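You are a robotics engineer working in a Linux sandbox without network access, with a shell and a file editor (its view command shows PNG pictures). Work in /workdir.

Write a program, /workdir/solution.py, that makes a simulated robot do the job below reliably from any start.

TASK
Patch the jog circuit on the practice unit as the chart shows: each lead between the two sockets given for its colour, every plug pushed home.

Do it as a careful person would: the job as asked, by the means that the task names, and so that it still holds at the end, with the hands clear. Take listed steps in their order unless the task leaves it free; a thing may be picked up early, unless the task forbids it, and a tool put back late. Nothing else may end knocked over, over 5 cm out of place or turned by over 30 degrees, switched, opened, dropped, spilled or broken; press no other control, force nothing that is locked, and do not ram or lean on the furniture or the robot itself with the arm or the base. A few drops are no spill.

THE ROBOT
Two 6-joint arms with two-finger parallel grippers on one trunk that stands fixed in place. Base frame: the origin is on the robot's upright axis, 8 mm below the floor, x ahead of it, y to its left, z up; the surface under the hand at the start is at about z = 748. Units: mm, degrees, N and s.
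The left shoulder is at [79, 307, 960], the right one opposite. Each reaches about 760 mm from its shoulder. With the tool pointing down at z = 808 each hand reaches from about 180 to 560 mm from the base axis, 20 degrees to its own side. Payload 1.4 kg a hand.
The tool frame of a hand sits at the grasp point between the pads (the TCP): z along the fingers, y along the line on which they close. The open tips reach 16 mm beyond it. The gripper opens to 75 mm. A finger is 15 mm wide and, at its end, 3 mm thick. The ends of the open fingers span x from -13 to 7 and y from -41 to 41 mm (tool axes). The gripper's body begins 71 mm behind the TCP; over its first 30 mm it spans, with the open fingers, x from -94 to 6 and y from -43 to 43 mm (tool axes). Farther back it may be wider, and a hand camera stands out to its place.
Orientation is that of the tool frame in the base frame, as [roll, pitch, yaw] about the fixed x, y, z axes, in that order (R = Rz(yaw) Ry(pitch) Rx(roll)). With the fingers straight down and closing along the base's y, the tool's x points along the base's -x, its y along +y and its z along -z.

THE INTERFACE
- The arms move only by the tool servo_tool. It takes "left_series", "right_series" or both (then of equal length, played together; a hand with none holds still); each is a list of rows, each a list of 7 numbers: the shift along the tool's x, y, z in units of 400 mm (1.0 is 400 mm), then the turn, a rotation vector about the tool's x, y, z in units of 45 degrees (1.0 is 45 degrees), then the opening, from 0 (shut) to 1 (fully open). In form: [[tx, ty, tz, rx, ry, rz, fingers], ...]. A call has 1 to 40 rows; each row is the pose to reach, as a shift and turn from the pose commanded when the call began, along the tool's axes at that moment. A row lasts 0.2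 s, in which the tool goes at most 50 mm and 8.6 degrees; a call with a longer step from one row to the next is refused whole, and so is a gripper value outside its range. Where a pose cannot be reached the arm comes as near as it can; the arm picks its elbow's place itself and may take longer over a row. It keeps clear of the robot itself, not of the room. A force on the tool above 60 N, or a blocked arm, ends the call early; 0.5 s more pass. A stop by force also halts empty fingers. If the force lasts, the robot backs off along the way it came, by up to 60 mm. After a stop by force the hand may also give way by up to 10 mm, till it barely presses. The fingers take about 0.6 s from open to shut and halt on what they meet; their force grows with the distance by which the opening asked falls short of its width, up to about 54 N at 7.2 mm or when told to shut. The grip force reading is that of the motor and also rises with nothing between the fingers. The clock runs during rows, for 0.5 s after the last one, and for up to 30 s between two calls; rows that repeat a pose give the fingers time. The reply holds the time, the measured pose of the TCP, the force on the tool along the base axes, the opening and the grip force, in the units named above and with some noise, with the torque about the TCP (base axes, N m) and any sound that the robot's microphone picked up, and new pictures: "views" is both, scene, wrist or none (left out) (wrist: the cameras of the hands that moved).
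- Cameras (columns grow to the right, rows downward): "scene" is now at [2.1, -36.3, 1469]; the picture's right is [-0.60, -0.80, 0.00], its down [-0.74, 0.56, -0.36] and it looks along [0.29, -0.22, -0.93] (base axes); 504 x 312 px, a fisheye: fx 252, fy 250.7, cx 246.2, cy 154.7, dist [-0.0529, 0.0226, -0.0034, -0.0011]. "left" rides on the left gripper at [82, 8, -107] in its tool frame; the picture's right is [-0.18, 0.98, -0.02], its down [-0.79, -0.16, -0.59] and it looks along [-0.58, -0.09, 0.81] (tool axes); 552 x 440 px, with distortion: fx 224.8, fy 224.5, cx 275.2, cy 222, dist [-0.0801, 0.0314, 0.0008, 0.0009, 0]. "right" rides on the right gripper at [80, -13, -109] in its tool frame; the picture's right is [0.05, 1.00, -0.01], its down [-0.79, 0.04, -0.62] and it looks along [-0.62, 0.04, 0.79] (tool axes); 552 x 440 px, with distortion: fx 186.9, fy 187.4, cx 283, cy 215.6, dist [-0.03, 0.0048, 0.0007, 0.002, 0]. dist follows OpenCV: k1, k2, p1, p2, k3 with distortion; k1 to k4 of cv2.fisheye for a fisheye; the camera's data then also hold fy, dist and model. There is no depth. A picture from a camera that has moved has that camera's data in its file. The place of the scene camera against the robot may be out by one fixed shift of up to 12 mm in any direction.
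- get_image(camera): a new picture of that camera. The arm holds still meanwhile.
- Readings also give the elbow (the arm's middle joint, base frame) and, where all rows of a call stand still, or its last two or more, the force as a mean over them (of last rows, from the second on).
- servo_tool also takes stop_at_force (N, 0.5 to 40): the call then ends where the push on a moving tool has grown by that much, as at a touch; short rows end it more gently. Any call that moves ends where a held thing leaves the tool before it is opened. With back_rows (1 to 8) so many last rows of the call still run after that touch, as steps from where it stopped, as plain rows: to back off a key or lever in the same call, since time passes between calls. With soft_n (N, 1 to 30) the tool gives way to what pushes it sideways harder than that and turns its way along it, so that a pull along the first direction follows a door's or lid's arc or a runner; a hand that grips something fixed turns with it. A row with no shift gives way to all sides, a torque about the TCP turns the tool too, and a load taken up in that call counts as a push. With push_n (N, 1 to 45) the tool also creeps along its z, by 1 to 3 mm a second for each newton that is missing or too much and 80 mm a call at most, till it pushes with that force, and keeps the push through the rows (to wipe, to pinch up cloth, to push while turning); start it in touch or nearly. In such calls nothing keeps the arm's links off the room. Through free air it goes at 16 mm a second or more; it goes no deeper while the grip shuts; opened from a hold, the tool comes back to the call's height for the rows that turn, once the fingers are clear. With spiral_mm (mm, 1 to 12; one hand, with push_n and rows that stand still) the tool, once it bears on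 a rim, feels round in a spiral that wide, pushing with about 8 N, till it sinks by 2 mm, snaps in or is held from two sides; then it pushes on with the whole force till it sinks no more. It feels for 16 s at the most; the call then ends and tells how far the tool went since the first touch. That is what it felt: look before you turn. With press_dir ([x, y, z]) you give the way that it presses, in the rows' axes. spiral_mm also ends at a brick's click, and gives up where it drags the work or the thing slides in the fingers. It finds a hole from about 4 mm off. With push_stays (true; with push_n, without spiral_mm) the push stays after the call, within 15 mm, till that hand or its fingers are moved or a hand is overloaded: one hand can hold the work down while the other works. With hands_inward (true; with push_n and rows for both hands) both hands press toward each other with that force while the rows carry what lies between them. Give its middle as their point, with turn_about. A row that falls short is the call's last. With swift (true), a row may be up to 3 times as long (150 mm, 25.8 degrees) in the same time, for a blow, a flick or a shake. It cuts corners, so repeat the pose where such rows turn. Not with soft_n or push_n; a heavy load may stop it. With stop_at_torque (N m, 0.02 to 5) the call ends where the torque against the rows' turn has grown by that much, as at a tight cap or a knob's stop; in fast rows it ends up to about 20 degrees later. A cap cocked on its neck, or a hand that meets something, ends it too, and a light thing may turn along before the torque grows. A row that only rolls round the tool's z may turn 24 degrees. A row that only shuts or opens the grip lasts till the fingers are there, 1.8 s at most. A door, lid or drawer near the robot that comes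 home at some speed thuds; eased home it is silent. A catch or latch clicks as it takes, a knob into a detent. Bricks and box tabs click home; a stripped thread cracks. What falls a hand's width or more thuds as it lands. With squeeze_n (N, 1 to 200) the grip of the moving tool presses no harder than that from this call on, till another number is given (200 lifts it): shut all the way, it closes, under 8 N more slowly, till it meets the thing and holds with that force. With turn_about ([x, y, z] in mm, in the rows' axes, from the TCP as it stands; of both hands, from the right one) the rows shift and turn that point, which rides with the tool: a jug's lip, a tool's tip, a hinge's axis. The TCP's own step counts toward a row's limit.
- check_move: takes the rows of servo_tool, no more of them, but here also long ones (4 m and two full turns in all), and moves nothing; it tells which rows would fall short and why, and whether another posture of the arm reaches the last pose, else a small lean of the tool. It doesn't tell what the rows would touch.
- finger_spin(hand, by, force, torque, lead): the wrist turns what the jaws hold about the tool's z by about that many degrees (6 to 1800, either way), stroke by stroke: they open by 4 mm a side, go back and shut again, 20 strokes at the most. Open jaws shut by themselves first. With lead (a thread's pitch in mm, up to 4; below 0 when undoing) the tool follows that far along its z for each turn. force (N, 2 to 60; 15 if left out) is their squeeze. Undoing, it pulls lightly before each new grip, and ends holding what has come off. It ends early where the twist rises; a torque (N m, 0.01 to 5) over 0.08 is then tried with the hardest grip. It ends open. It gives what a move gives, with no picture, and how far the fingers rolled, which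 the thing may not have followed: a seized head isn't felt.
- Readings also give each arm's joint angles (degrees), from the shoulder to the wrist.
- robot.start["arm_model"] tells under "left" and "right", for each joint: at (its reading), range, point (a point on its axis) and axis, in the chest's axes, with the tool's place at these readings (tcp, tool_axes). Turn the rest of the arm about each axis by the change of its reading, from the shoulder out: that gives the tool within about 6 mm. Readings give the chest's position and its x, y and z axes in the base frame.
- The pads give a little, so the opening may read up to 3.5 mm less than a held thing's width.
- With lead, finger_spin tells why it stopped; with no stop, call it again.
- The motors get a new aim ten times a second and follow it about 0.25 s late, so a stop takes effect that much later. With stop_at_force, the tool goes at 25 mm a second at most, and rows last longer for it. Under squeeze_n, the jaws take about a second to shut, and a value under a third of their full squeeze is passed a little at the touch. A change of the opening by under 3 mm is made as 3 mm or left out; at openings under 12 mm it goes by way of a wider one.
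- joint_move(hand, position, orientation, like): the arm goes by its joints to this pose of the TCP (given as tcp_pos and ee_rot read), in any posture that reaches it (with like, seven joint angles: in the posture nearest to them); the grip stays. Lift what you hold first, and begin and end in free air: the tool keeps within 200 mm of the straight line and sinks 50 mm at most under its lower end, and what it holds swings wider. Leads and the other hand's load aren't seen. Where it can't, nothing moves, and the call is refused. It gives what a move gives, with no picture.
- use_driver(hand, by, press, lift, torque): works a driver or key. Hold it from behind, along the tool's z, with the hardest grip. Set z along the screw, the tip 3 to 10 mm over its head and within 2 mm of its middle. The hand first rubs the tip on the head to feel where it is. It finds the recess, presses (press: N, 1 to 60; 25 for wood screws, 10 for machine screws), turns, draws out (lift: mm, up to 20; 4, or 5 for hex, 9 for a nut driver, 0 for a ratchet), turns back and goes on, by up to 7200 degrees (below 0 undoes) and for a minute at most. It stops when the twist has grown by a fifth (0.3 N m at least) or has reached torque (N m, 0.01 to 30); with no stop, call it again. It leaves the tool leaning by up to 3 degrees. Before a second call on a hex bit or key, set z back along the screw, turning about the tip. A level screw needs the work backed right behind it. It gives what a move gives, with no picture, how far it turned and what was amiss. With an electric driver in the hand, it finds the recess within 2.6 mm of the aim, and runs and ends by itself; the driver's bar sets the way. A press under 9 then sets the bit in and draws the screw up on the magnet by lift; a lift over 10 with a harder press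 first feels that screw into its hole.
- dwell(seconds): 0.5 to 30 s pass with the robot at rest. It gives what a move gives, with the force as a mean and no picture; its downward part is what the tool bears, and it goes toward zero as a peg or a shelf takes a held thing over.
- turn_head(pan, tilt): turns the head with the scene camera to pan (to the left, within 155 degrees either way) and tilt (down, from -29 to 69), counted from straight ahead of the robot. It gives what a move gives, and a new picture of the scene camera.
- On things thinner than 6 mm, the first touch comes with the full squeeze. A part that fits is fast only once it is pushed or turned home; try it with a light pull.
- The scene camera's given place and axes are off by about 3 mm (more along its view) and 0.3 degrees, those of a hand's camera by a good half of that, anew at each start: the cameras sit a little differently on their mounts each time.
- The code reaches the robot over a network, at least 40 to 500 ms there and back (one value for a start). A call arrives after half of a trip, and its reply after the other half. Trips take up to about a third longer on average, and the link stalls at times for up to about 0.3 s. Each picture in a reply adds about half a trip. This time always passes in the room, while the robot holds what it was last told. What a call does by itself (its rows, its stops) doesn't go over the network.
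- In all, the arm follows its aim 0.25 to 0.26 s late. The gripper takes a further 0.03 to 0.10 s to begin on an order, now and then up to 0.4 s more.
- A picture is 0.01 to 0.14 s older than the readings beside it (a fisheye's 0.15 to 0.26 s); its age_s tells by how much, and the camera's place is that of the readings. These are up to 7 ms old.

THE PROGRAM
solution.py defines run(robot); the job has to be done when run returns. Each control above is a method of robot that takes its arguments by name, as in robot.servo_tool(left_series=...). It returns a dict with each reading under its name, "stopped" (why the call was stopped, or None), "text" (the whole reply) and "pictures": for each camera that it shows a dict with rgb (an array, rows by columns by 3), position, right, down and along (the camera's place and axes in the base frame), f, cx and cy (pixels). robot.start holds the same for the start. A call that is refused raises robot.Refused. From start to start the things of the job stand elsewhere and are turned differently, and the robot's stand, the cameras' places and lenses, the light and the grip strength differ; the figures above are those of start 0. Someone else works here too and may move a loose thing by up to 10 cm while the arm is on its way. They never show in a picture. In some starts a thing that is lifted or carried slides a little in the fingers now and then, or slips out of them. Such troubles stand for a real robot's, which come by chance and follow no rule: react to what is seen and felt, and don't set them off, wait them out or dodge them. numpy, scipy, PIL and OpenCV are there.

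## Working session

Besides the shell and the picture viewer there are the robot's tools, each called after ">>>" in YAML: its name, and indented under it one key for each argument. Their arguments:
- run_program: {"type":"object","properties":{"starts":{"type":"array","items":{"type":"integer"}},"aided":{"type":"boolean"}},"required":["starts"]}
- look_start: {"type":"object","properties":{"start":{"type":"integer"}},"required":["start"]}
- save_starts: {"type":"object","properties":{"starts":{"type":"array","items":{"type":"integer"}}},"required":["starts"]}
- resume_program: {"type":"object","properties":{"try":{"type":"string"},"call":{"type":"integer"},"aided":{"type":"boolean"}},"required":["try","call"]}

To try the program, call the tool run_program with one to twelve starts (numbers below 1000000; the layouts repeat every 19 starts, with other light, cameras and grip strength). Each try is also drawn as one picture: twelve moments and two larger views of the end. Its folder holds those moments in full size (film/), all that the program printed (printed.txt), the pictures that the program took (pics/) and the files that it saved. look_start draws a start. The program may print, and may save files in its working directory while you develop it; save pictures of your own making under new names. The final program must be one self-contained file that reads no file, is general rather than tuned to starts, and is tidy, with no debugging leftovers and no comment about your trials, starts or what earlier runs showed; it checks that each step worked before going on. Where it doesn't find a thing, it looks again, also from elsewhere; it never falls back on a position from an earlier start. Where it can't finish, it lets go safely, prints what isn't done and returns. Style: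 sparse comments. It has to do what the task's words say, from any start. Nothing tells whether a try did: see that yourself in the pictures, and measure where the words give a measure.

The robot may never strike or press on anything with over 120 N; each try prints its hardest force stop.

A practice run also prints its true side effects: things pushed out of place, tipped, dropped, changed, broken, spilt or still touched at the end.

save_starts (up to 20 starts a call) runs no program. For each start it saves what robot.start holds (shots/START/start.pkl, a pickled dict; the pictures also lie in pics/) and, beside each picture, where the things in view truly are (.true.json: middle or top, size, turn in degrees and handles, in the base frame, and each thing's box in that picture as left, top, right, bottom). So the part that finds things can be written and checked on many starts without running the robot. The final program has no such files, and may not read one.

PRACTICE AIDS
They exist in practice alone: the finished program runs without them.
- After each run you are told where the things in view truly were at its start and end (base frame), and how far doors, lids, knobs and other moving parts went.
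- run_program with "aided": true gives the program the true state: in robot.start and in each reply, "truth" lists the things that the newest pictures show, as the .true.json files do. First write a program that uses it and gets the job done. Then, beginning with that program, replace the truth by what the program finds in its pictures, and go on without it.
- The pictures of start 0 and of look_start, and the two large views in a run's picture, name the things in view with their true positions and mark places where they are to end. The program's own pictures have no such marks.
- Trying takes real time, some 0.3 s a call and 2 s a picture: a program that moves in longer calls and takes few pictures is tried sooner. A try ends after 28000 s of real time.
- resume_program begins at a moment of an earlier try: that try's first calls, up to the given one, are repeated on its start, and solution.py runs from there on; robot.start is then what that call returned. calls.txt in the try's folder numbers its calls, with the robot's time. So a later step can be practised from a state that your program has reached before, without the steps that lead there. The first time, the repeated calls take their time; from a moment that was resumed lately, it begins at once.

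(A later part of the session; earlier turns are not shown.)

```bash
cd /workdir && cat src/30_arm.py src/40_cell.py
```

```text
class Arm:
    """One arm's kinematics, and how its true pose differs from its readings."""
    JOINTS = [0, 1, 3, 4, 5, 6]
    # Joint offsets, sag per N m, then shift and turn of the camera on its bracket.
    DOUBT = np.array([1, 1, 1, 2, 2, 2, .001, .12, .12, .8, .8, .001, 2, 2, 2, .2, .2, .2])
    STIFFNESS = np.array([200, 200, 200, 15, 15, 10])

    def __init__(self, side, start):
        self.side = side
        model = start["arm_model"][side]
        chest = frame(start["chest position"], np.array(start["chest axes"], float).T)
        self.rest = np.array(model["at"])[self.JOINTS]
        self.range = np.array(model["range"])[self.JOINTS]
        self.points = apply(chest, np.array(model["point"])[self.JOINTS])
        axes = np.array(model["axis"])[self.JOINTS] @ chest[:3, :3].T
        self.axes = axes / np.linalg.norm(axes, axis=1, keepdims=True)
        self.tool = chest @ frame(model["tcp"], Rotation.from_matrix(np.array(model["tool_axes"]).T).as_matrix())
        tool, p, axes = self.chain([0, 0, 90, 0, 90, 0])
        wrist = np.r_[p[4, :2], p[5, 2]]
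        self.base = np.r_[p[0, :2], p[1, 2]]
        self.wrist = unapply(tool, wrist)
        self.links = [np.linalg.norm(b - a) for a, b in zip([self.base, *p[1:4]], [*p[1:4], wrist])]
        self.crank = np.arctan2(p[3, 2] - p[2, 2], p[3, 0] - p[2, 0])
        self.signs = np.sign([axes[0, 2], axes[4, 2], axes[5, 0]])
        self.errors, self.site = np.zeros(len(self.DOUBT)), np.eye(4)
        self.take_readings(start)
        self.command, self.adrift = self.read, False
        self.opening, self.origin = 30, None
        self.bracket = np.linalg.inv(self.read) @ View(start["pictures"][side]).pose

    def take_readings(self, reply):
        rotation = Rotation.from_euler("xyz", reply[self.side + "_ee_rot"], degrees=True).as_matrix()
        self.read = frame(reply[self.side + "_tcp_pos"], rotation)
        self.width, self.angles = reply[self.side + "_grip_width"], reply[self.side + "_joint angles"]
        self.force = np.array(reply.get(self.side + "_mean force", reply[self.side + "_contact_force"]), float)

    def chain(self, angles):
        """The tool frame, and a point on and the direction of each joint's axis."""
        T, points, axes = np.eye(4), [], []
        for point, axis, angle in zip(self.points, self.axes, np.asarray(angles) - self.rest):
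            points.append(apply(T, point))
            axes.append(T[:3, :3] @ axis)
            R = turn(axis * angle)
            T = T @ frame(point - R @ point, R)
        return T @ self.tool, np.array(points), np.array(axes)

    def solve(self, T):
        offset, upper, fore, hand = self.links
        wrist = apply(T, self.wrist) - self.base
        swing = np.arctan2(wrist[1], wrist[0])
        x, _, z = (turn([0, 0, -np.degrees(swing)]) @ T[:3, :3]).T
        dip = np.arctan2(-z[2], z[0])
        out = np.hypot(wrist[0], wrist[1]) - offset - hand * np.cos(dip)
        high = wrist[2] + hand * np.sin(dip)
        bend = np.arccos(np.clip((out ** 2 + high ** 2 - upper ** 2 - fore ** 2) / (2 * upper * fore), -1, 1))
        lean = np.arctan2(out, high) - np.arctan2(fore * np.sin(bend), upper + fore * np.cos(bend))
        elbow = bend + self.crank
        unrolled = -np.array([np.sin(dip), 0, np.cos(dip)])
        roll = np.arctan2(np.linalg.det([unrolled, x, z]), unrolled @ x)
        return np.degrees([self.signs[0] * swing, lean, elbow, dip - lean - elbow + np.pi / 2,
                           np.pi / 2 + self.signs[1] * np.arcsin(np.clip(z[1], -1, 1)), self.signs[2] * roll])

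    def joints(self, T):
        angles = self.solve(self.site @ T)
        return angles - self.slack(angles, self.errors)

    def leeway(self, T):
        """How many degrees the tightest joint has left at this pose."""
        angles = self.joints(T)
        return min((angles - self.range[:, 0]).min(), (self.range[:, 1] - angles).min(), (angles[2] - 30) / 1.5)

    def slack(self, angles, errors):
        tool, p, axes = self.chain(angles)
        centres = np.array([p[1], (p[1] + p[2]) / 2, (p[2] + p[3]) / 2, (p[3] + p[4]) / 2, p[5],
                            apply(tool, [-40, 0, -70])])
        weights = np.array([0, 14, 10, 4.5, 4, 7]) / 1000
        levers = np.array([weights[i:] @ (centres[i:] - p[i]) for i in range(6)])
        return errors[:6] + errors[6:12] * (levers[:, 0] * axes[:, 1] - levers[:, 1] * axes[:, 0])

    def corrected(self, read, errors):
        angles = self.solve(read)
        return read @ np.linalg.inv(self.chain(angles)[0]) @ self.chain(angles + self.slack(angles, errors))[0]

    def true(self, read):
        """Where the hand is, in the unit's frame, at a given reading."""
        return np.linalg.inv(self.site) @ self.corrected(read, self.errors)

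    def reading_for(self, T):
        read = self.site @ T
        for _ in range(3):
            read = read @ np.linalg.inv(self.true(read)) @ T
        return read

    def loaded(self, read, point, force):
        """The command under which the soft joints stay at a pose while a point of the tool exerts a force."""
        angles = self.solve(read)
        tool, p, axes = self.chain(angles)
        torques = (axes * np.cross(apply(tool, point) - p, force)).sum(1) / 1000
        return read @ np.linalg.inv(tool) @ self.chain(angles + np.degrees(torques / self.STIFFNESS))[0]

    def between(self, A, B):
        """Poses from A to B: the hand goes straight and turns the way its joints can."""
        a, b = self.solve(self.site @ A), self.solve(self.site @ B)
        count = int(max(np.linalg.norm((B - A)[:3, 3]) / 25, abs(b - a).max() / 7)) + 1
        poses = [frame((A + (B - A) * part)[:3, 3], self.site[:3, :3].T @ self.chain(a + (b - a) * part)[0][:3, :3])
                 for part in np.arange(1, count) / count]
        return [*poses, B]

    def balls(self, T, opening):
        """Balls that stand for forearm, wrist, camera and hand, and where the readings then put the base."""
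        tool, p, _ = self.chain(self.joints(T))
        base = T @ np.linalg.inv(tool)
        p, camera = apply(base, p), apply(self.bracket, [0, 0, -3])
        hand = np.r_[np.linspace([-44, 0, -105], self.wrist, 3), np.linspace(camera, [10, 0, -105], 4), HAND_SKIN,
                     FINGER_SKIN + [0, opening / 2, 0], (FINGER_SKIN + [0, opening / 2, 0]) * [1, -1, 1]]
        motor = p[4] + 0.8 * (p[4] - apply(T, self.wrist))
        centres = np.r_[np.linspace(p[2], p[3], 5), [motor], apply(T, hand)]
        return centres, np.pad([45, 38, 38, 38, 45, 40, 36, 36, 42, 14, 6, 6, 6], (0, len(centres) - 13)), base

    def mount(self, errors):
        return frame(self.bracket[:3, 3] + errors[12:15], turn(errors[15:18]) @ self.bracket[:3, :3])

    def place(self, view, camera=None):
        """Sets where a view and its hand were: as given, or else by the readings."""
        view.pose = self.true(view.read) @ self.mount(self.errors) if camera is None else camera
        view.tool = view.pose @ np.linalg.inv(self.mount(self.errors))


class Cell:
    """Keeps the unit's place and the arms' errors up to date; poses are in the unit's frame."""
    # The unit's x, y, z, yaw and scale, as far as the head's picture tells them.
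    UNIT_DOUBT = np.array([20, 20, 14, 2.5, 0.035])

    def __init__(self, robot):
        self.robot = robot
        self.face = Face()
        self.arms = {side: Arm(side, robot.start) for side in SIDES}
        self.slots = {side: 5 + k * len(Arm.DOUBT) + np.arange(len(Arm.DOUBT)) for k, side in enumerate(SIDES)}
        self.believe(np.r_[0, 0, 742, 0, 1, np.zeros(2 * len(Arm.DOUBT))])
        self.doubt = np.diag(np.r_[self.UNIT_DOUBT, Arm.DOUBT, Arm.DOUBT] ** 2)
        self.bench_colour = {}
        self.filled, self.unseated, self.snapped = {}, set(), set()
        self.dice = np.random.default_rng(0)

    def believe(self, state):
        self.state, self.scale, self.unit = state, state[4], frame(state[:3], heading(state[3]))
        for side, slots in self.slots.items():
            self.arms[side].errors, self.arms[side].site = state[slots], self.unit

    def unsettle(self):
        """Allows for the unit having been shifted."""
        self.doubt[[0, 1, 3], [0, 1, 3]] += [400, 400, 25]

    def seat(self, socket):
        """The pose of a plug that is home in this socket."""
        return frame((SOCKETS[socket] - [BARREL_HALF, 0, 0]) * self.scale)

    def linearise(self, arm, misfit, state):
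        base = misfit(state)
        slope = np.zeros((len(base), len(state)))
        for i in [*range(5), *self.slots[arm.side]]:
            slope[:, i] = (misfit(state + 1e-3 * (np.arange(len(state)) == i)) - base) / 1e-3
        return base, slope

    def learn(self, arm, misfit, noise, limit):
        """An iterated Kalman step toward misfit(state) = 0, unless that is more surprising than the limit."""
        state = self.state
        for _ in range(2):
            base, slope = self.linearise(arm, misfit, state)
            base = base + slope @ (self.state - state)
            weight = np.linalg.inv(slope @ self.doubt @ slope.T + noise)
            gain = self.doubt @ slope.T @ weight
            state = self.state - gain @ base
        self.last_surprise = (base, base @ weight @ base)  # DEV
        if base @ weight @ base > limit:
            return False
        keep = np.eye(len(state)) - gain @ slope
        self.doubt = keep @ self.doubt @ keep.T + gain @ noise @ gain.T
        self.believe(state)
        return True

    def sight_tips(self, arm, view, backdrop):
        """Learns how the camera sits from the fingertips, against a picture in which they stood elsewhere."""
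        offsets = [fingertip_offset(view, backdrop, arm.width, side) for side in (-1, 1)]
        if any(offset is None for offset in offsets):
            return False
        tips = np.array([[7, side * (arm.width / 2 + 1.5), 14] for side in (-1, 1)])
        seen = view.pixels(apply(view.tool, tips)) + offsets

        def misfit(state):
            return (view.lens(unapply(arm.mount(state[self.slots[arm.side]]), tips)) - seen).ravel()

        return self.learn(arm, misfit, np.eye(4) * 0.4 ** 2, 40)

    def sight_face(self, arm, view, strained):
        """The camera's pose as the face shows it, or None; a free arm's errors are learnt from it."""
        def camera(state):
            errors, unit = state[self.slots[arm.side]], frame(state[:3], heading(state[3]))
            T = np.linalg.inv(unit) @ arm.corrected(view.read, errors) @ arm.mount(errors)
            return frame(T[:3, 3] / state[4], T[:3, :3])

        expected = camera(self.state)
        shown, = view.sample(SOCKETS[None] * self.scale, view.clear)
        if expected[0, 3] > -50 or shown.sum() < 2:
            return None
        _, slope = self.linearise(arm, lambda state: difference(expected, camera(state)), self.state)
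        spread = slope @ self.doubt @ slope.T
        found = self.face.locate(view, expected, 6) if np.trace(spread) < 25 else None
        if found is None:
            steps = self.dice.multivariate_normal(np.zeros(6), spread / 2 + np.diag([16, 16, 16, 1, 1, 1]), 24)
            tries = sorted((self.face.slide(view, expected @ nudge(step), 48) for step in [np.zeros(6), *steps]),
                           key=lambda slid: -slid[1])
            for slid, score in tries[:3]:
                found = found or (self.face.locate(view, slid, 11) if score > 0.3 else None)
        if found is None:
            dbg('face none', expected[:3, 3])  # DEV
            return None
        seen, noise = found
        play = np.diag([0.7, 0.7, 0.7, 0.25, 0.25, 0.25]) ** 2

        def misfit(state):
            return difference(seen, camera(state))

        if not strained and not self.learn(arm, misfit, noise + play, 45):
            dbg('SURPRISE', *self.last_surprise, self.face.last)  # DEV
            if np.trace(noise[:3, :3]) > 9:
                return None
            self.unsettle()
            self.learn(arm, misfit, noise + 4 * play, np.inf)
        if not strained: dbg('face', arm.side, self.face.last[:2], *self.last_surprise, self.state[:4], 1000 * self.scale)  # DEV
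        seen = seen @ nudge(noise @ np.linalg.inv(noise + (25 if strained else 4) * play) @ misfit(self.state))
        return frame(seen[:3, 3] * self.scale, seen[:3, :3])

    def look(self, arm, reply=None, strained=False):
        """A picture from a hand, placed as exactly as what it shows allows."""
        if reply is None or arm.side not in reply["pictures"]:
            reply = self.robot.get_image(camera=arm.side)
        view = View(reply["pictures"][arm.side])
        view.read = view.pose @ np.linalg.inv(arm.bracket)
        arm.place(view)
        hand = [apply(view.tool, part) for part in (*finger_parts(arm.width), corners([-98, -45, -95], [4, 45, -56]))]
        view.open = view.clear * ~view.cover(hand)
        view.clear = view.clear * ~view.cover(hand, 2)
        self.tint(view, arm.side)
        view.clear[cv2.dilate(view.vivid, disc(1)) > 0.3] = 0
        seen = self.sight_face(arm, view, strained)
        view.anchored = seen is not None
        arm.place(view, seen)
        return view

    def tint(self, view, camera):
        x, y = np.meshgrid(np.arange(-110.0, -15, 4), np.arange(-220.0, 220, 4))
        rgb, clear = view.sample(np.stack([x, y, 0 * x], -1), view.rgb, view.clear)
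        if clear.mean() > 0.25:
            self.bench_colour[camera] = np.median(rgb[clear > 0], 0)
        view.colours = colour_maps(view, self.bench_colour.get(camera, np.percentile(view.rgb, 75, axis=(0, 1))))
        view.vivid = np.max(list(view.colours.values()), 0)

    def loose_plugs(self, view, colour, **where):
        fixed = [apply(self.seat(socket), np.r_[BARREL, RELIEF] * self.scale)
                 for socket in self.filled if self.filled[socket] == colour]
        view.loose = view.open * ~view.cover([corners(*CONTROLS) * self.scale, *fixed], 3)
        return find_plugs(view, colour, self.scale, **where)
```

```bash
cd /workdir && cat src/45_mover.py src/50_plan.py
```

```text
class Mover(Cell):
    """Moves the hands about the bench without touching what stands there."""

    def __init__(self, robot):
        super().__init__(robot)
        self.chart = None
        self.parked = set()

    def call(self, name, **arguments):
        try:
            reply = getattr(self.robot, name)(**arguments)
        except self.robot.Refused as refusal:
            raise Trouble("%s was refused: %s" % (name, refusal)) from refusal
        for arm in self.arms.values():
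            arm.take_readings(reply)
        return reply

    def play(self, arm, poses, views):
        rows = [[*(difference(arm.command, pose) / [400, 400, 400, 45, 45, 45]).tolist(), arm.opening / 75]
                for pose in poses]
        reply = self.call("servo_tool", **{arm.side + "_series": rows}, views=views)
        reply["short"] = bool(reply["stopped"]) or "out of reach" in reply["text"]
        arm.command = arm.read if reply["short"] else poses[-1]
        arm.adrift |= reply["short"]
        extra = [l for l in reply['text'].split('\n') if not l.startswith(('left_', 'right_', 'chest', 'head', 'time', 'stops so')) and 'joints allow' not in l]  # DEV
        if extra: dbg('REPLY', extra)  # DEV
        return reply

    def command(self, arm, targets, speed, rest=0, views="none"):
        """Sends the hand through poses given as its readings would show them."""
        poses = [arm.command]
        for target in targets:
            start = poses[-1]
            step = difference(start, target)
            count = int(max(np.linalg.norm(step[:3]) / (speed / 5), np.linalg.norm(step[3:]) / 7.4)) + 1
            poses += [start @ nudge(step * k / count) for k in range(1, count + 1)]
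        poses = poses[1:] + poses[-1:] * rest
        while True:
            count = next((k for k, pose in enumerate(poses)
                          if k == 40 or np.linalg.norm(difference(arm.command, pose)[3:]) > 100), len(poses))
            reply = self.play(arm, poses[:count], views if count == len(poses) else "none")
            poses = poses[count:]
            if not poses or reply["short"]:
                return reply

    def move(self, arm, *targets, speed=200, rest=0, views="none"):
        """Takes the hand through the given true poses."""
        reply = self.command(arm, [arm.reading_for(target) for target in targets], speed, rest, views)
        if reply["short"]:
            raise Trouble("the %s hand did not get where it should" % arm.side)
        return reply

    def settle(self, arm):
        """Makes the commanded pose known again after a move that ended early."""
        if arm.adrift:
            pose, arm.adrift = arm.read, False
            angles = Rotation.from_matrix(pose[:3, :3]).as_euler("xyz", degrees=True)
            reply = self.call("joint_move", hand=arm.side, position=pose[:3, 3].tolist(), orientation=angles.tolist(),
                              like=list(arm.angles))
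            arm.command = arm.read if reply["stopped"] else pose
            dbg('NOTE settle', difference(pose, arm.read))  # DEV

    def grip(self, arm, opening, views="none"):
        arm.opening = opening
        return self.play(arm, [arm.command] * 2, views)

    def obstacles(self):
        """Boxes to keep clear of, each as a frame with its low and high corner."""
        s, chart = self.scale, (np.eye(4), [150, -320, -50], [450, 320, 290])
        if self.chart is not None:
            chart = (np.linalg.inv(self.unit) @ self.chart, [-95, -230, -150], [150, 230, 200])
        return [(np.eye(4), [0, -UNIT_HALF * s, -50], np.array([UNIT_DEPTH, UNIT_HALF, UNIT_HEIGHT]) * s),
                (np.eye(4), *CONTROLS * s), chart,
                *((self.seat(socket), [RELIEF_END * s, -6, -6], [20, 6, 6]) for socket in self.filled)]

    def nuisances(self):
        """Boxes whose places are less sure: the slab, and the cords that stick out from the sockets."""
        droop = frame([RELIEF_END * self.scale, 0, 0], heading(0, 14))
        return [(np.linalg.inv(self.unit), *SLAB),
                *((self.seat(socket) @ droop, [-90, -2, -2], [0, 2, 2]) for socket in self.filled)]

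    def clearance(self, arm, T, opening, boxes, load=None):
        centres, radii, base = arm.balls(T, opening)
        gaps = [(centres[:, 2] - radii)[radii > 0].min() - 24]
        if load is not None:
            centres, radii = np.r_[centres, apply(T, load)], np.r_[radii, np.full(len(load), 3)]
        for box, low, high in [(base, *SLAB), *boxes]:
            beyond = np.maximum(low - unapply(box, centres), unapply(box, centres) - high)
            gaps.append((np.linalg.norm(beyond.clip(0), axis=1) + beyond.max(1).clip(None, 0) - radii).min())
        return min(gaps)

    def route(self, arm, goal, load=None):
        """The lowest way to the goal that keeps clear of things."""
        start, boxes, opening = arm.true(arm.command), self.obstacles() + self.nuisances(), max(arm.opening, arm.width)
        ends = [(T[:3, 3], self.clearance(arm, T, opening, boxes, load) - 1) for T in (start, goal)]

        def room(T):
            wanted = min(22, *(gap + 0.15 * max(np.linalg.norm(T[:3, 3] - end) - 60, 0) for end, gap in ends))
            return min(self.clearance(arm, T, opening, boxes, load) - wanted, 5 * (arm.leeway(T) - 1))

        def over(T, height, back, tilt):
            outward = (T[:3, 3] - unapply(self.unit, arm.base)) * [1, 1, 0]
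            easy = hand_axes(yaw_of(T[:3, 1]) - 90, 10) if tilt else T[:3, :3]
            high = T[:3, 3] + UP * max(0, height - T[2, 3])
            return frame(high - back * outward / np.linalg.norm(outward), easy)

        best = (-12, None)
        for tilt, back, height in itertools.product((False, True), (0, 40, -40), (0, 75, 100, 130, 175, 230, 300)):
            stops = [start, over(start, height, 0, False), over(start, height, back, tilt),
                     over(goal, height, back, tilt), over(goal, height, 0, False), goal]
            if tilt:
                stops[1], stops[4] = over(start, min(height, 70), 0, False), over(goal, min(height, 70), 0, False)
            poses = [T for a, b in zip(stops, stops[1:]) if not np.allclose(a, b) for T in arm.between(a, b)]
            worst = 0
            for T in poses[:-1]:
                worst = min(worst, room(T))
                if worst < best[0]:
                    break
            if worst == 0:
                return poses or [goal]
            if worst > best[0]:
                best = (worst, poses)
        dbg('ROUTE tight', best[0])  # DEV
        if best[1] is None:
            raise Trouble("the %s hand has no clear way" % arm.side)
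        return best[1]

    def home(self, arm):
        sign = np.sign(arm.base[1])
        place = [*(arm.base[:2] + [170, 170 * sign]), self.unit[2, 3] + 260]
        return np.linalg.inv(self.unit) @ frame(place, hand_axes(45 * sign, 10))

    def park(self, arm):
        if arm.side not in self.parked:
            self.move(arm, *self.route(arm, self.home(arm)), speed=240)
            self.parked.add(arm.side)
            self.settle(arm)

    def travel(self, arm, goal, load=None):
        """Takes one hand to the goal with the other out of its way, and looks from there."""
        for other in self.arms.values():
            if other is not arm or (arm.adrift and load is None):
                self.park(other)
        self.parked.discard(arm.side)
        return self.look(arm, self.move(arm, *self.route(arm, goal, load), rest=1, views="wrist"))

    def vantage(self, point, distance, tilts, arms, yaw=0):
        """The handiest arm and pose whose camera shows a point beside the fingers, or None."""
        boxes, best = self.obstacles(), (np.inf, None)
        for arm, tilt, swing, far in itertools.product(arms, tilts, (0, -20, 20, -45, 45, -75, 75), (1, 1.25)):
            cost = abs(swing) + abs(tilt - tilts[0]) + 100 * far + 35 * (arm.side in self.parked)
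            T = frame(point, hand_axes(yaw + swing, tilt)) @ frame(
                -apply(arm.bracket, np.array([0, -0.35, 0.94]) * distance * far))
            if cost < best[0] and arm.leeway(T) > 8 and self.clearance(arm, T, 40, boxes) > 30:
                best = (cost, (arm, T))
        return best[1]

    def head_view(self, pan, tilt):
        self.call("turn_head", pan=pan, tilt=tilt)
        return View(self.robot.get_image(camera="scene")["pictures"]["scene"])

    def find_unit(self):
        """The unit's frame and scale as the head sees them."""
        best = (0.6, None)
        ahead = yaw_of(self.state[:2])
        for pan, tilt in ((0, 52), (35, 52), (-35, 52), (15, 62), (-15, 42), (65, 55), (-65, 55)):
            view = self.head_view(ahead + pan, tilt)
            best = max(best, self.face.search(view, self.state[2]), key=lambda found: found[0])
            if best[0] > 0.8:
                break
        if best[1] is None:
            raise Trouble("the practice unit was not found")
        unit, scale = best[1]
        self.believe(np.r_[unit[:3, 3], yaw_of(unit[:3, 0]), scale, self.state[5:]])
        dbg('unit', self.state[:4], self.scale)  # DEV


class Planner(Mover):
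    """Chooses the hand and the grip for a plug, and a place to lay it down if it has to be taken anew."""
    OPENING = 30
    # Grips as (tilt, lean, skew), each with a cost; only a firm one can plug in.
    TILTS = {31: 0, 26: 6, 37: 6, 23: 14}
    FIRM_GRIPS = [(cost + 1.5 * abs(lean) + 0.8 * abs(skew), (tilt, lean, skew)) for tilt, cost in TILTS.items()
                  for lean in (0, -8, 8, -16, 16) for skew in (0, -14, 14, -27, 27)]
    ANY_GRIPS = sorted((0.4 * abs(tilt - 14) + abs(lean) + 0.6 * abs(skew), (tilt, lean, skew + about))
                       for tilt in (14, 0, 28) for lean in (0, -13, 13, -26, 26) for skew in (0, -22, 22)
                       for about in (0, 180))

    def __init__(self, robot):
        super().__init__(robot)
        self.workers, self.bench = [], None

    def hold(self, tilt, lean=0, skew=0):
        """The hand's pose in the frame of a plug that it takes off the bench."""
        depth = (BARREL_RADIUS * self.scale - 1.4 - 9 * abs(np.sin(np.radians(lean)))) / np.cos(np.radians(lean))
        tip = frame([np.interp(tilt, [0, 23, 31], [-10, -7.5, -4]), 0, -depth], hand_axes(0, tilt))
        return frame([-6 * self.scale, 0, 0], turn([lean, 0, 0]) @ heading(skew)) @ tip @ frame(-FINGERTIP)

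    def hover(self, plug, grip, lift):
        return shifted(plug @ self.hold(*grip), heading(yaw_of(plug[:3, 0])) @ turn([grip[1], 0, 0]) @ UP * lift)

    def awkwardness(self, arm, T, opening=OPENING):
        """A cost for how near a pose comes to the joints' ends, to solid things and to the cords."""
        leeway = arm.leeway(T)
        firm = self.clearance(arm, T, opening, self.obstacles()) if leeway > 4 else -1
        if firm < 0:
            return np.inf
        soft = self.clearance(arm, T, opening, self.nuisances())
        return 2 * max(0, 10 - leeway) + 3 * max(0, 8 - firm) + 2 * max(0, 8 - soft)

    def best_grip(self, arm, plug, grips, limit=np.inf):
        best = (limit, None)
        for cost, grip in grips:
            if cost >= best[0]:
                break
            cost += self.awkwardness(arm, self.hover(plug, grip, 0))
            if cost < best[0] and self.awkwardness(arm, self.hover(plug, grip, 60)) < np.inf:
                best = (cost, grip)
        return best if best[1] else (np.inf, None)

    def best_roll(self, arm, socket, hold):
        """The cost of plugging in with this hand, and the plug's pose at home, rolled as suits the arm."""
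        options = []
        for roll in (0, -12, 12, -24, 24, -36, 36):
            seat = self.seat(socket) @ frame(rotation=turn([roll, 0, 0]))
            cost = abs(roll) + sum(self.awkwardness(arm, shifted(seat @ hold, shift), 14)
                                   for shift in ([-1, 0, 0], [-20, 0, 0], [-35, 0, 20]))
            options.append((cost / 2, seat))
        return min(options, key=lambda option: option[0])

    def pluggers(self, socket):
        """For each hand, the grips with which it can fill this socket; the cheapest first."""
        costs = {(arm, tilt): self.best_roll(arm, socket, self.hold(tilt))[0] + 5 * (arm.side in self.parked)
                 for arm in self.workers for tilt in self.TILTS}
        least = min(costs.values())
        if least == np.inf:
            raise Trouble("no hand reaches socket %d from the left" % (socket + 1))
        return {arm: sorted((cost + costs[arm, grip[0]] - least, grip) for cost, grip in self.FIRM_GRIPS)
                for arm in self.workers}

    def direct(self, plug, pluggers):
        """The cost, hand and grip for taking a plug straight to its socket."""
        best = (np.inf, None, None)
        for arm, grips in pluggers.items():
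            cost, grip = self.best_grip(arm, plug, grips, best[0])
            if grip:
                best = (cost, arm, grip)
        return best

    def spots(self, plug, others, shunned):
        """Places on the bench to lay a plug down, each with a cost; the cheapest first."""
        spots = []
        for x, y in itertools.product((-70, -95), range(-300, 301, 20)):
            margin = cv2.pointPolygonTest(self.bench, apply(self.unit, [x, y, 0])[:2].tolist(), True)
            if margin < -25 or shunned[0] < y < shunned[1]:
                continue
            for yaw in range(-135, 136, 15):
                spot = frame([x, y, BARREL_RADIUS * self.scale], heading(yaw))
                crowding = sum(max(0, 50 - apart(spot, other)) for other in others)
                astray = 0.15 * abs(yaw) + 40 * (plug[0, 0] < -0.5 and yaw * plug[1, 3] > 0)
                spots.append((0.2 * apart(spot, plug) + astray + 2 * crowding + max(0, 5 - margin), spot))
        return sorted(spots, key=lambda spot: spot[0])

    def detour(self, plug, spots, socket, pluggers):
        """The cost, hand, grip and spot for laying a plug down where it is easier to take."""
        takers = []
        for arm, about in itertools.product(self.workers, (False, True)):
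            cost, grip = self.best_grip(arm, plug, [one for one in self.ANY_GRIPS if (one[1][2] > 90) == about])
            if grip:
                takers.append((cost + 10 * (arm.side in self.parked), arm, grip, (grip[0], 0, 180 * about)))
        best = (np.inf, None, None, None)
        plain = {arm: [one for one in grips if one[1][1:] == (0, 0)][:2] for arm, grips in pluggers.items()}
        for cost, spot in spots if takers else []:
            if cost >= best[0]:
                break
            cost, arm, grip = min(((self.best_grip(arm, spot, [(cost + taking, laid)], best[0])[0], arm, grip)
                                   for taking, arm, grip, laid in takers), key=lambda option: option[0])
            for spring in (-15, 15):
                if cost < best[0]:
                    cost += min(self.direct(spot @ frame(rotation=heading(spring)), plain)[0],
                                200 + apart(spot, self.seat(socket)) / 2) / 2
            if cost < best[0]:
                best = (cost, arm, grip, spot)
        return best
```

```bash
cd /workdir && cat src/55_hands.py src/60_job.py
```

```text
class Handler(Planner):
    """Picks plugs up, lays them down and plugs them in."""
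    # Pushes in N, each with a sideways and an upward sway; the slack one tells if the socket has caught the pin.
    PUSHES = [(0, 0, 0), (5, 0, 0), (10, 0, 0), (15, 0, 1), (19, 1, 0), (-2, 5, 0), (20, 0, 3), (24, 3, 0),
              (27, 0, 4), (30, 3, 0), (33, 0, 5), (37, 4, 0), (41, 0, 5)]

    def __init__(self, robot):
        super().__init__(robot)
        # The downward share of a push: enough to keep the unit in place, too little to jam the pin.
        self.dip = 0.22

    def pick(self, arm, colour, plug, grip):
        """Takes a plug and lifts it; gives its pose in the hand."""
        arm.opening = self.OPENING
        view = self.travel(arm, self.hover(plug, grip, 60))
        arm.place(view)
        found = self.loose_plugs(view, colour, low=plug[:2, 3] - 90, high=plug[:2, 3] + 90)
        near = [seen for seen, _ in found if apart(seen, plug) < 32 and seen[:3, 0] @ plug[:3, 0] > 0.85]
        if not near and Outline(view, colour, plug, self.scale).visible > 0.75:
            raise Trouble("the %s plug is not where it was" % colour)
        plug = near[0] if near else plug
        dbg('near', pp(plug), err(colour, plug), np.array([100 * o for _, o in found]).round())  # DEV
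        for _ in range(3):
            view = self.look(arm, self.move(arm, self.hover(plug, grip, 20), speed=100, rest=2, views="wrist"))
            plug = self.refit(arm, view, colour, plug)
            view, touched = self.touch_down(arm, plug, grip)
            meant = view.tool @ np.linalg.inv(self.hold(*grip))
            plug = self.refit(arm, view, colour, shifted(plug, UP * (meant - plug)[2, 3] * touched))
            dbg('down', meant[2, 3] - BARREL_RADIUS * self.scale, arm.force, unapply(meant, plug[:3, 3]))  # DEV
            if (abs(unapply(meant, plug[:3, 3])) < [3, 5, 4]).all():
                break
        arm.origin = view.tool
        self.grip(arm, 0)
        dbg('shut', arm.width, arm.force)  # DEV
        self.check_grip(arm, colour)
        view = self.look(arm, self.move(arm, self.hover(plug, grip, 35), speed=80, rest=1, views="wrist"))
        return self.in_hand(arm, view, colour, np.linalg.inv(arm.origin) @ plug)

    def refit(self, arm, view, colour, plug):
        """The plug as a closer picture shows it, unless something hides it there."""
        arm.place(view)
        seen, overlap = fit_plug([view], colour, plug, self.scale, [10, 10, 0.01, 20, 0.03])
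        dbg('fit', pp(seen), err(colour, seen), overlap, Outline(view, colour, seen, self.scale, 2).visible)  # DEV
        return seen if overlap > 0.7 and Outline(view, colour, seen, self.scale, 2).visible > 0.7 else plug

    def touch_down(self, arm, plug, grip):
        """Lowers the fingers around a plug; gives the view from there and whether they bear on the bench."""
        self.move(arm, self.hover(plug, grip, 16), self.hover(plug, grip, 7), speed=40, rest=2)
        free = arm.force[2]
        for depth in range(1, 11, 2):
            self.move(arm, self.hover(plug, grip, -depth), speed=30, rest=2)
            if arm.force[2] - free > 3:
                break
        view = self.look(arm, strained=True)
        arm.place(view)
        return view, arm.force[2] - free > 3

    def check_grip(self, arm, colour):
        if not 8.5 < arm.width / self.scale < 14:
            raise Trouble("the %s plug is not in the fingers" % colour)

    def in_hand(self, arm, view, colour, held):
        """The plug's pose between the pads; a picture shows all of it but its distance from the camera."""
        self.check_grip(arm, colour)
        axis = held[:3, 0] * [1, 0, 1] / np.hypot(held[0, 0], held[2, 0])
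        across = np.array([0, np.sign(held[1, 1]), 0])
        guess = view.tool @ frame(held[:3, 3] * [1, 0, 1], np.c_[axis, across, np.cross(axis, across)])
        plug, overlap = fit_plug([view], colour, guess, self.scale, [0.3, 0.3, 1, 1, 0.2])
        ray = (guess - view.pose)[:3, 3] / apart(guess, view.pose)
        plug = shifted(plug, ray * (ray @ (guess - plug)[:3, 3]))
        dbg('in hand', difference(guess, plug), overlap, pp(plug), err(colour, plug), arm.width)  # DEV
        return np.linalg.inv(view.tool) @ (plug if overlap > 0.6 else guess)

    def load(self, held):
        return apply(held, np.linspace([-20, 0, -3], [PIN_END, 0, 0], 4) * self.scale)

    def set_down(self, arm, goal):
        self.command(arm, [arm.reading_for(goal)], 50, 1)
        self.grip(arm, 24)
        self.command(arm, [shifted(arm.command, 45 * UP)], 100)

    def lay_down(self, arm, colour, held, spot):
        goal = min((spot @ frame(rotation=heading(yaw)) @ np.linalg.inv(held) for yaw in (0, -8, 8, -16, 16)),
                   key=lambda T: max(0, 6 - arm.leeway(T)))
        self.travel(arm, shifted(goal, 30 * UP), self.load(held))
        self.check_grip(arm, colour)
        self.set_down(arm, shifted(goal, UP * max(0, -apply(goal, FINGER_SKIN)[:, 2].min())))

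    def let_go(self, arm):
        """Puts back whatever a hand still holds."""
        if arm.opening > 0:
            return
        here = goal = arm.true(arm.command)
        if arm.width > 2:
            goal = arm.origin
            try:
                if apart(here, goal) > 40:
                    self.travel(arm, shifted(goal, 35 * UP), self.load(np.linalg.inv(self.hold(31))))
            except Trouble:
                here = arm.true(arm.command)
                goal = shifted(here, UP * (goal - here)[2, 3])
        self.set_down(arm, goal)

    def align(self, arm, view, goal):
        """Steers the hand by the face until it is at the goal; gives the last view."""
        for _ in range(4):
            if not view.anchored or apart(view.tool, goal) < 1:
                break
            step = np.linalg.inv(view.tool) @ goal
            view = self.look(arm, self.move(arm, arm.true(arm.command) @ step, speed=50, rest=2, views="wrist"))
        if not view.anchored or apart(view.tool, goal) > 5:
            raise Trouble("the %s hand does not line up with the socket" % arm.side)
        return view

    def press(self, arm, view, held, seat):
        """Pushes a plug on with growing force; tells whether it snapped home and whether it is in at all."""
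        start, aim, pin = view.tool, arm.true(arm.command), apply(held, [PIN_END * self.scale, 0, 0])
        way, stroke = (seat - start @ held)[0, 3], STROKE * self.scale
        gone, trim, lead = np.zeros(3), np.zeros(3), (arm.true(arm.read) - start)[0, 3]

        def pushing(force, sway=(0, 0)):
            ahead = np.clip(gone[0], way - stroke + 1, way + 3) + 3
            load = trim + [force, sway[0], sway[1] - (self.dip + 0.1) * force]
            return arm.loaded(arm.reading_for(shifted(aim, [ahead, 0, 0])), pin, self.unit[:3, :3] @ load)

        for force, *sway in self.PUSHES:
            # The arm stops as blocked when it lags too far for long, so the hardest pushes are brief.
            steady = next(less for less in range(force, -9, -1) if apart(pushing(less), arm.reading_for(aim)) < 108)
            targets = [pushing(force, sway), pushing(force, -np.array(sway)), pushing(steady)]
            reply = self.command(arm, targets if force > 10 else targets[:1], 240 if force > 20 else 90 if force else 25,
                                 2, "wrist")
            view = self.look(arm, reply, strained=True)
            snapped = "snap" in reply["text"]
            slid = (arm.true(arm.read) - view.tool)[0, 3] - lead - 0.22 * steady
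            dbg('press', force, stroke - way + (view.tool - start)[0, 3], (view.tool - start)[:3, 3], difference(start, view.tool)[3:], view.anchored, slid, steady, -arm.force @ self.unit[:3, :3], snapped, err(self.colour, view.tool @ held))  # DEV
            if view.anchored and slid > -10:
                gone = (view.tool - start)[:3, 3]
            if slid > 5:
                dbg('NOTE slid')  # DEV
                self.dip = min(self.dip + 0.12, 0.55)
                self.unsettle()
            if snapped or reply["short"] or not view.anchored or not -10 < slid < 5 or np.hypot(*gone[1:]) > 6.5:
                break
            exerted = -arm.force @ self.unit[:3, :3]
            if force > 5:
                trim = np.clip(trim - 0.4 * np.array([0, exerted[1], exerted[2] + self.dip * exerted[0]]), -6, 6)
        self.command(arm, [arm.reading_for(shifted(aim, np.clip(gone + [1, 0, 0], -8, [way + 8, 8, 8])))], 150, 1)
        return snapped, snapped or (force >= 20 and np.hypot(*gone[1:]) < 6.5 and way - gone[0] < stroke / 2)

    def leave(self, arm, colour, socket, snapped):
        """Lets go of a plug in its socket and sees how it sits."""
        self.filled[socket] = colour
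        self.unseated.add(socket)
        if snapped:
            self.snapped.add(socket)
        self.grip(arm, 24)
        here = arm.true(arm.command)
        self.judge(self.look(arm, self.move(arm, shifted(here, [-4, 0, 25]), shifted(here, [-10, 0, 55]), speed=90,
                                            rest=2, views="wrist")), socket)

    def judge(self, view, socket):
        """Notes whether a plug is home; gives how far it stands out, or None if it doesn't show."""
        seat = self.seat(socket)
        plug, overlap = fit_plug([view], self.filled[socket], seat, self.scale, [8, 0.5, 0.1, 2, 0.5])
        dbg('seated', socket, difference(seat, plug), overlap, view.anchored, err(self.filled[socket], seat))  # DEV
        gap = (seat - plug)[0, 3]
        if not view.anchored or overlap < 0.65 or not -6 < gap < STROKE + 3:
            return None
        if gap > (2.5 if socket in self.snapped else 1):
            self.unseated.add(socket)
        else:
            self.unseated.discard(socket)
        return gap

    def insert(self, arm, colour, held, socket):
        _, seat = self.best_roll(arm, socket, np.linalg.inv(held))
        self.colour = colour  # DEV

        def before(gap, offset):
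            return shifted(seat, [-STROKE * self.scale - gap, *offset]) @ np.linalg.inv(held)

        view = self.travel(arm, before(20, (0, 20)), self.load(held))
        for offset in ((0, 0), (0, 3), (0, -3), (3, 0), (-3, 0), (0, 7), (0, -7)):
            held = self.in_hand(arm, view, colour, held)
            snapped, entered = self.press(arm, self.align(arm, view, before(6, offset)), held, seat)
            if entered:
                return self.leave(arm, colour, socket, snapped)
            here = arm.true(arm.command)
            view = self.look(arm, self.move(arm, shifted(here, (before(12, offset) - here)[:3, 3] * [1, 0, 0]),
                                            speed=50, rest=2, views="wrist"), strained=True)
            if view.anchored and (view.tool - before(-4, offset))[0, 3] > 0:
                return self.leave(arm, colour, socket, False)
        raise Trouble("the %s plug doesn't find its socket" % colour)

    def push_home(self, socket, gap):
        """Takes a new grip on a plug that stands out of its socket and presses again."""
        colour = self.filled[socket]
        self.colour = colour  # DEV
        _, arm, tilt = min(((grips[0][0], arm, grips[0][1][0]) for arm, grips in self.pluggers(socket).items()),
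                           key=lambda option: option[0])
        dbg('PLAN', colour, socket, [0], arm.side, (tilt, 0, 0), pp(self.seat(socket)), False)  # DEV
        hold = shifted(self.hold(tilt), [-1, 0, -1])
        _, seat = self.best_roll(arm, socket, hold)
        goal = shifted(seat @ hold, [-max(gap, 0), 0, 0])
        arm.opening = 26
        view = self.align(arm, self.travel(arm, shifted(goal, [-8, 0, 45])), shifted(goal, [-2, 0, 20]))
        self.align(arm, view, goal)
        arm.origin = arm.true(arm.command)
        view = self.look(arm, self.grip(arm, 0, "wrist"), strained=True)
        self.check_grip(arm, colour)
        snapped, _ = self.press(arm, view, np.linalg.inv(hold), seat)
        self.leave(arm, colour, socket, snapped)


class Job(Handler):
    def __init__(self, robot):
        super().__init__(robot)
        self.wiring, self.setbacks = {}, []
        self.loose = {colour: [] for colour in HUES}
        self.detours = dict.fromkeys(HUES, 0)

    def calibrate(self, arm):
        """Learns a hand's errors from its fingertips and the face; tells whether that worked."""
        fixes, tips = 0, False
        near = np.clip(unapply(self.unit, arm.base)[1], -90, 90)
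        for y, distance, tilts, yaw in ((near, 250, (40, 30, 20), 0), (near / 2, 260, (15, 30), 0),
                                        (near + 50, 240, (30, 20), 35), (near - 50, 240, (30, 20), -35)):
            place = self.vantage([-15, y, 30], distance, tilts, [arm], yaw)
            if place is None:
                continue
            arm.opening = self.OPENING if tips else 75
            view = self.travel(*place)
            fixes += view.anchored
            if not tips:
                tips = self.sight_tips(arm, self.look(arm, self.grip(arm, self.OPENING, "wrist"), True), view)
                dbg('tips', tips, arm.errors[12:15])  # DEV
        return fixes > 0

    def study_chart(self):
        for y, distance in ((0, 400), (90, 380), (-90, 380), (0, 470), (40, 340)):
            place = self.vantage([260, y, 100], distance, (50, 42, 58), self.workers)
            found = place and read_chart(self.travel(*place))
            if found:
                self.wiring, row = found
                self.chart = self.unit @ row
                dbg('chart', self.wiring, pp(row))  # DEV
                return
        raise Trouble("the chart could not be read")

    def survey(self, colours):
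        """Looks about until all loose plugs of these colours are found."""
        wanted = {colour: 2 - list(self.filled.values()).count(colour) for colour in colours}
        known = [plug[:3, 3] for colour in colours for plug in self.loose[colour]]
        places = [(-40, 230), (-40, -230), (-90, 0), (40, 290), (40, -290), (-120, 150), (-120, -150)]
        if known:
            middle = np.mean(known, 0)[:2]
            places = [middle, *sorted(places, key=lambda place: np.linalg.norm(place - middle))]
        found = {colour: [] for colour in colours}
        for x, y in places:
            place = self.vantage([x, y, 0], 280, (5, 20, 35), self.workers)
            if place is None:
                continue
            place[0].opening = self.OPENING
            view = self.travel(*place)
            for colour in colours:
                merged = []
                for plug, overlap in sorted(found[colour] + self.loose_plugs(view, colour), key=lambda fit: -fit[1]):
                    if all(apart(plug, other) > 22 for other, _ in merged):
                        merged.append((plug, overlap))
                found[colour] = merged
            if all(sum(overlap > 0.76 for _, overlap in found[colour]) >= wanted[colour] for colour in colours):
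                break
        for colour in colours:
            self.loose[colour] = [plug for plug, _ in found[colour][:wanted[colour]]]
            for plug, overlap in found[colour]: dbg('survey', colour, pp(plug), overlap, err(colour, plug))  # DEV

    def shadow(self, colour):
        """The stretch of bench that a lead will hang over, and the other leads' plugs that lie there."""
        right, left = sorted(SOCKETS[self.wiring[colour], 1] * self.scale)
        return (right - 40, left + 40), [(other, plug) for other in HUES if other != colour
                                         for plug in self.loose[other] if right - 40 < plug[1, 3] < left + 40
                                         and plug[0, 3] < 0]

    def advance(self, colour, plugs, shunned=(0, 0)):
        """Plugs one of these plugs in or, where that is awkward or not wanted yet, lays it somewhere better."""
        middle = np.mean([plug[1, 3] for plug in plugs])
        free = [socket for socket in self.wiring[colour] if socket not in self.filled]
        socket = min(free, key=lambda k: abs(SOCKETS[k, 1] - middle))
        pluggers = self.pluggers(socket)

        def crossing(plug):
            sides = [unapply(plug, other[:3, 3])[1] for other in self.loose[colour]]
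            return 15 * (sum(sides) * (np.mean(self.wiring[colour]) - socket) > 1)

        plans = []
        for plug in plugs if shunned == (0, 0) else []:
            cost, arm, grip = self.direct(plug, pluggers)
            plans.append((cost + crossing(plug), arm, grip, plug, None))
        toll = 45 + 15 * self.detours[colour]
        for plug in plugs if all(plan[0] > toll for plan in plans) else []:
            others = [other for lead in self.loose.values() for other in lead if other is not plug]
            cost, arm, grip, spot = self.detour(plug, self.spots(plug, others, shunned), socket, pluggers)
            plans.append((cost + crossing(plug) + toll, arm, grip, plug, spot))
        cost, arm, grip, plug, spot = min(plans, key=lambda plan: plan[0])
        dbg('PLAN', colour, socket, [round(p[0]) if p[0] < 1e9 else None for p in plans], arm and arm.side, grip, pp(plug), spot is not None and pp(spot))  # DEV
        if cost == np.inf:
            raise Trouble("no hand can take the %s plug" % colour)
        held = self.pick(arm, colour, plug, grip)
        if spot is None:
            self.insert(arm, colour, held, socket)
            self.loose[colour] = [other for other in self.loose[colour] if other is not plug]
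            self.detours[colour] = 0
        else:
            self.lay_down(arm, colour, held, spot)
            self.loose[colour] = [spot if other is plug else other for other in self.loose[colour]]
            self.detours[colour] += 1

    def open_leads(self):
        return [colour for colour, sockets in self.wiring.items() if not set(sockets) <= set(self.filled)]

    def next_plug(self):
        def burden(colour):
            begun = colour in self.filled.values()
            return np.ptp(self.wiring[colour]) + 1.5 * len(self.shadow(colour)[1]) - 99 * begun

        colour = min(self.open_leads(), key=burden)
        (right, left), covered = self.shadow(colour)
        clearing = covered and colour not in self.filled.values() and self.detours[covered[0][0]] < 3
        moved = covered[0][0] if clearing else colour
        self.survey([moved])
        if not self.loose[moved]:
            raise Trouble("no loose %s plug is to be seen" % moved)
        if not clearing:
            return self.advance(colour, self.loose[colour])
        plugs = [plug for other, plug in self.shadow(colour)[1] if other == moved]
        if plugs:
            self.advance(moved, plugs, (right - 25, left + 25))

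    def inspect(self, sockets):
        """Looks at plugs in their sockets, forgets those that are gone, and gives how far the others stand out."""
        gaps = {}
        for socket in sorted(sockets):
            for tilts, yaw in (((15, 28, 5), 0), ((28, 15), 25), ((5, 15), -25)):
                place = self.vantage(self.seat(socket)[:3, 3] - [0, 20, 0], 210, tilts, self.workers, yaw)
                if socket in gaps or place is None:
                    continue
                place[0].opening = self.OPENING
                view = self.travel(*place)
                seen = {k: self.judge(view, k) for k in (socket, socket + 1) if k in sockets}
                gaps.update({k: gap for k, gap in seen.items() if gap is not None})
            if socket not in gaps:
                dbg('NOTE gone', socket)  # DEV
                del self.filled[socket]
                self.unseated.discard(socket)
                self.snapped.discard(socket)
        return gaps

    def prepare(self):
        for arm in self.arms.values():
            self.move(arm, *arm.between(arm.true(arm.read), self.home(arm)), speed=240)
            self.parked.add(arm.side)
        self.find_unit()
        nearest = sorted(self.arms.values(), key=lambda arm: np.linalg.norm(arm.base - self.unit[:3, 3]))
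        self.workers = [arm for arm in nearest if self.calibrate(arm)]
        self.study_chart()
        self.survey(list(HUES))
        ground = [*corners([0, -UNIT_HALF, 0], [UNIT_DEPTH, UNIT_HALF, 0]) * self.scale,
                  *(plug[:3, 3] for lead in self.loose.values() for plug in lead)]
        self.bench = cv2.convexHull(apply(self.unit, ground)[:, :2].astype(np.float32))

    def step(self):
        """Does the next thing that is due; tells whether the job is then seen to be done."""
        if self.bench is None:
            self.prepare()
        elif self.unseated:
            socket = min(self.unseated)
            gaps = self.inspect([socket])
            if socket in self.unseated:
                self.push_home(socket, gaps[socket])
                if socket in self.unseated:
                    raise Trouble("a %s plug doesn't go home" % self.filled[socket])
        elif self.open_leads():
            self.next_plug()
        else:
            self.inspect(list(self.filled))
            return not self.unseated and not self.open_leads()
        return False

    def attempt(self, action, *arguments):
        try:
            return action(*arguments)
        except Trouble as trouble:
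            dbg('TROUBLE', trouble)  # DEV
            self.setbacks.append(str(trouble))
            return None

    def run(self):
        done = False
        for _ in range(50):
            done = self.attempt(self.step)
            for arm in self.arms.values():
                self.attempt(self.let_go, arm)
            if len(self.setbacks) >= 5 or NOW[1] > 1100: break  # DEV
            if done or len(self.setbacks) >= 20:
                break
        for arm in self.arms.values():
            self.attempt(self.park, arm)
        self.head_view(yaw_of(self.state[:3]), 55)  # DEV
        print(sorted(self.snapped), len(self.setbacks))  # DEV
        if done:
            print("All eight plugs are home.")
        else:
            undone = {*self.open_leads(), *(self.filled[socket] for socket in self.unseated)} if self.wiring else HUES
            print("Not done: %s. Last trouble: %s." % (", ".join("the %s lead" % colour for colour in sorted(undone))
                                                     or "the last check", ["none", *self.setbacks][-1]))


def run(robot):
    Job(robot).run()
```

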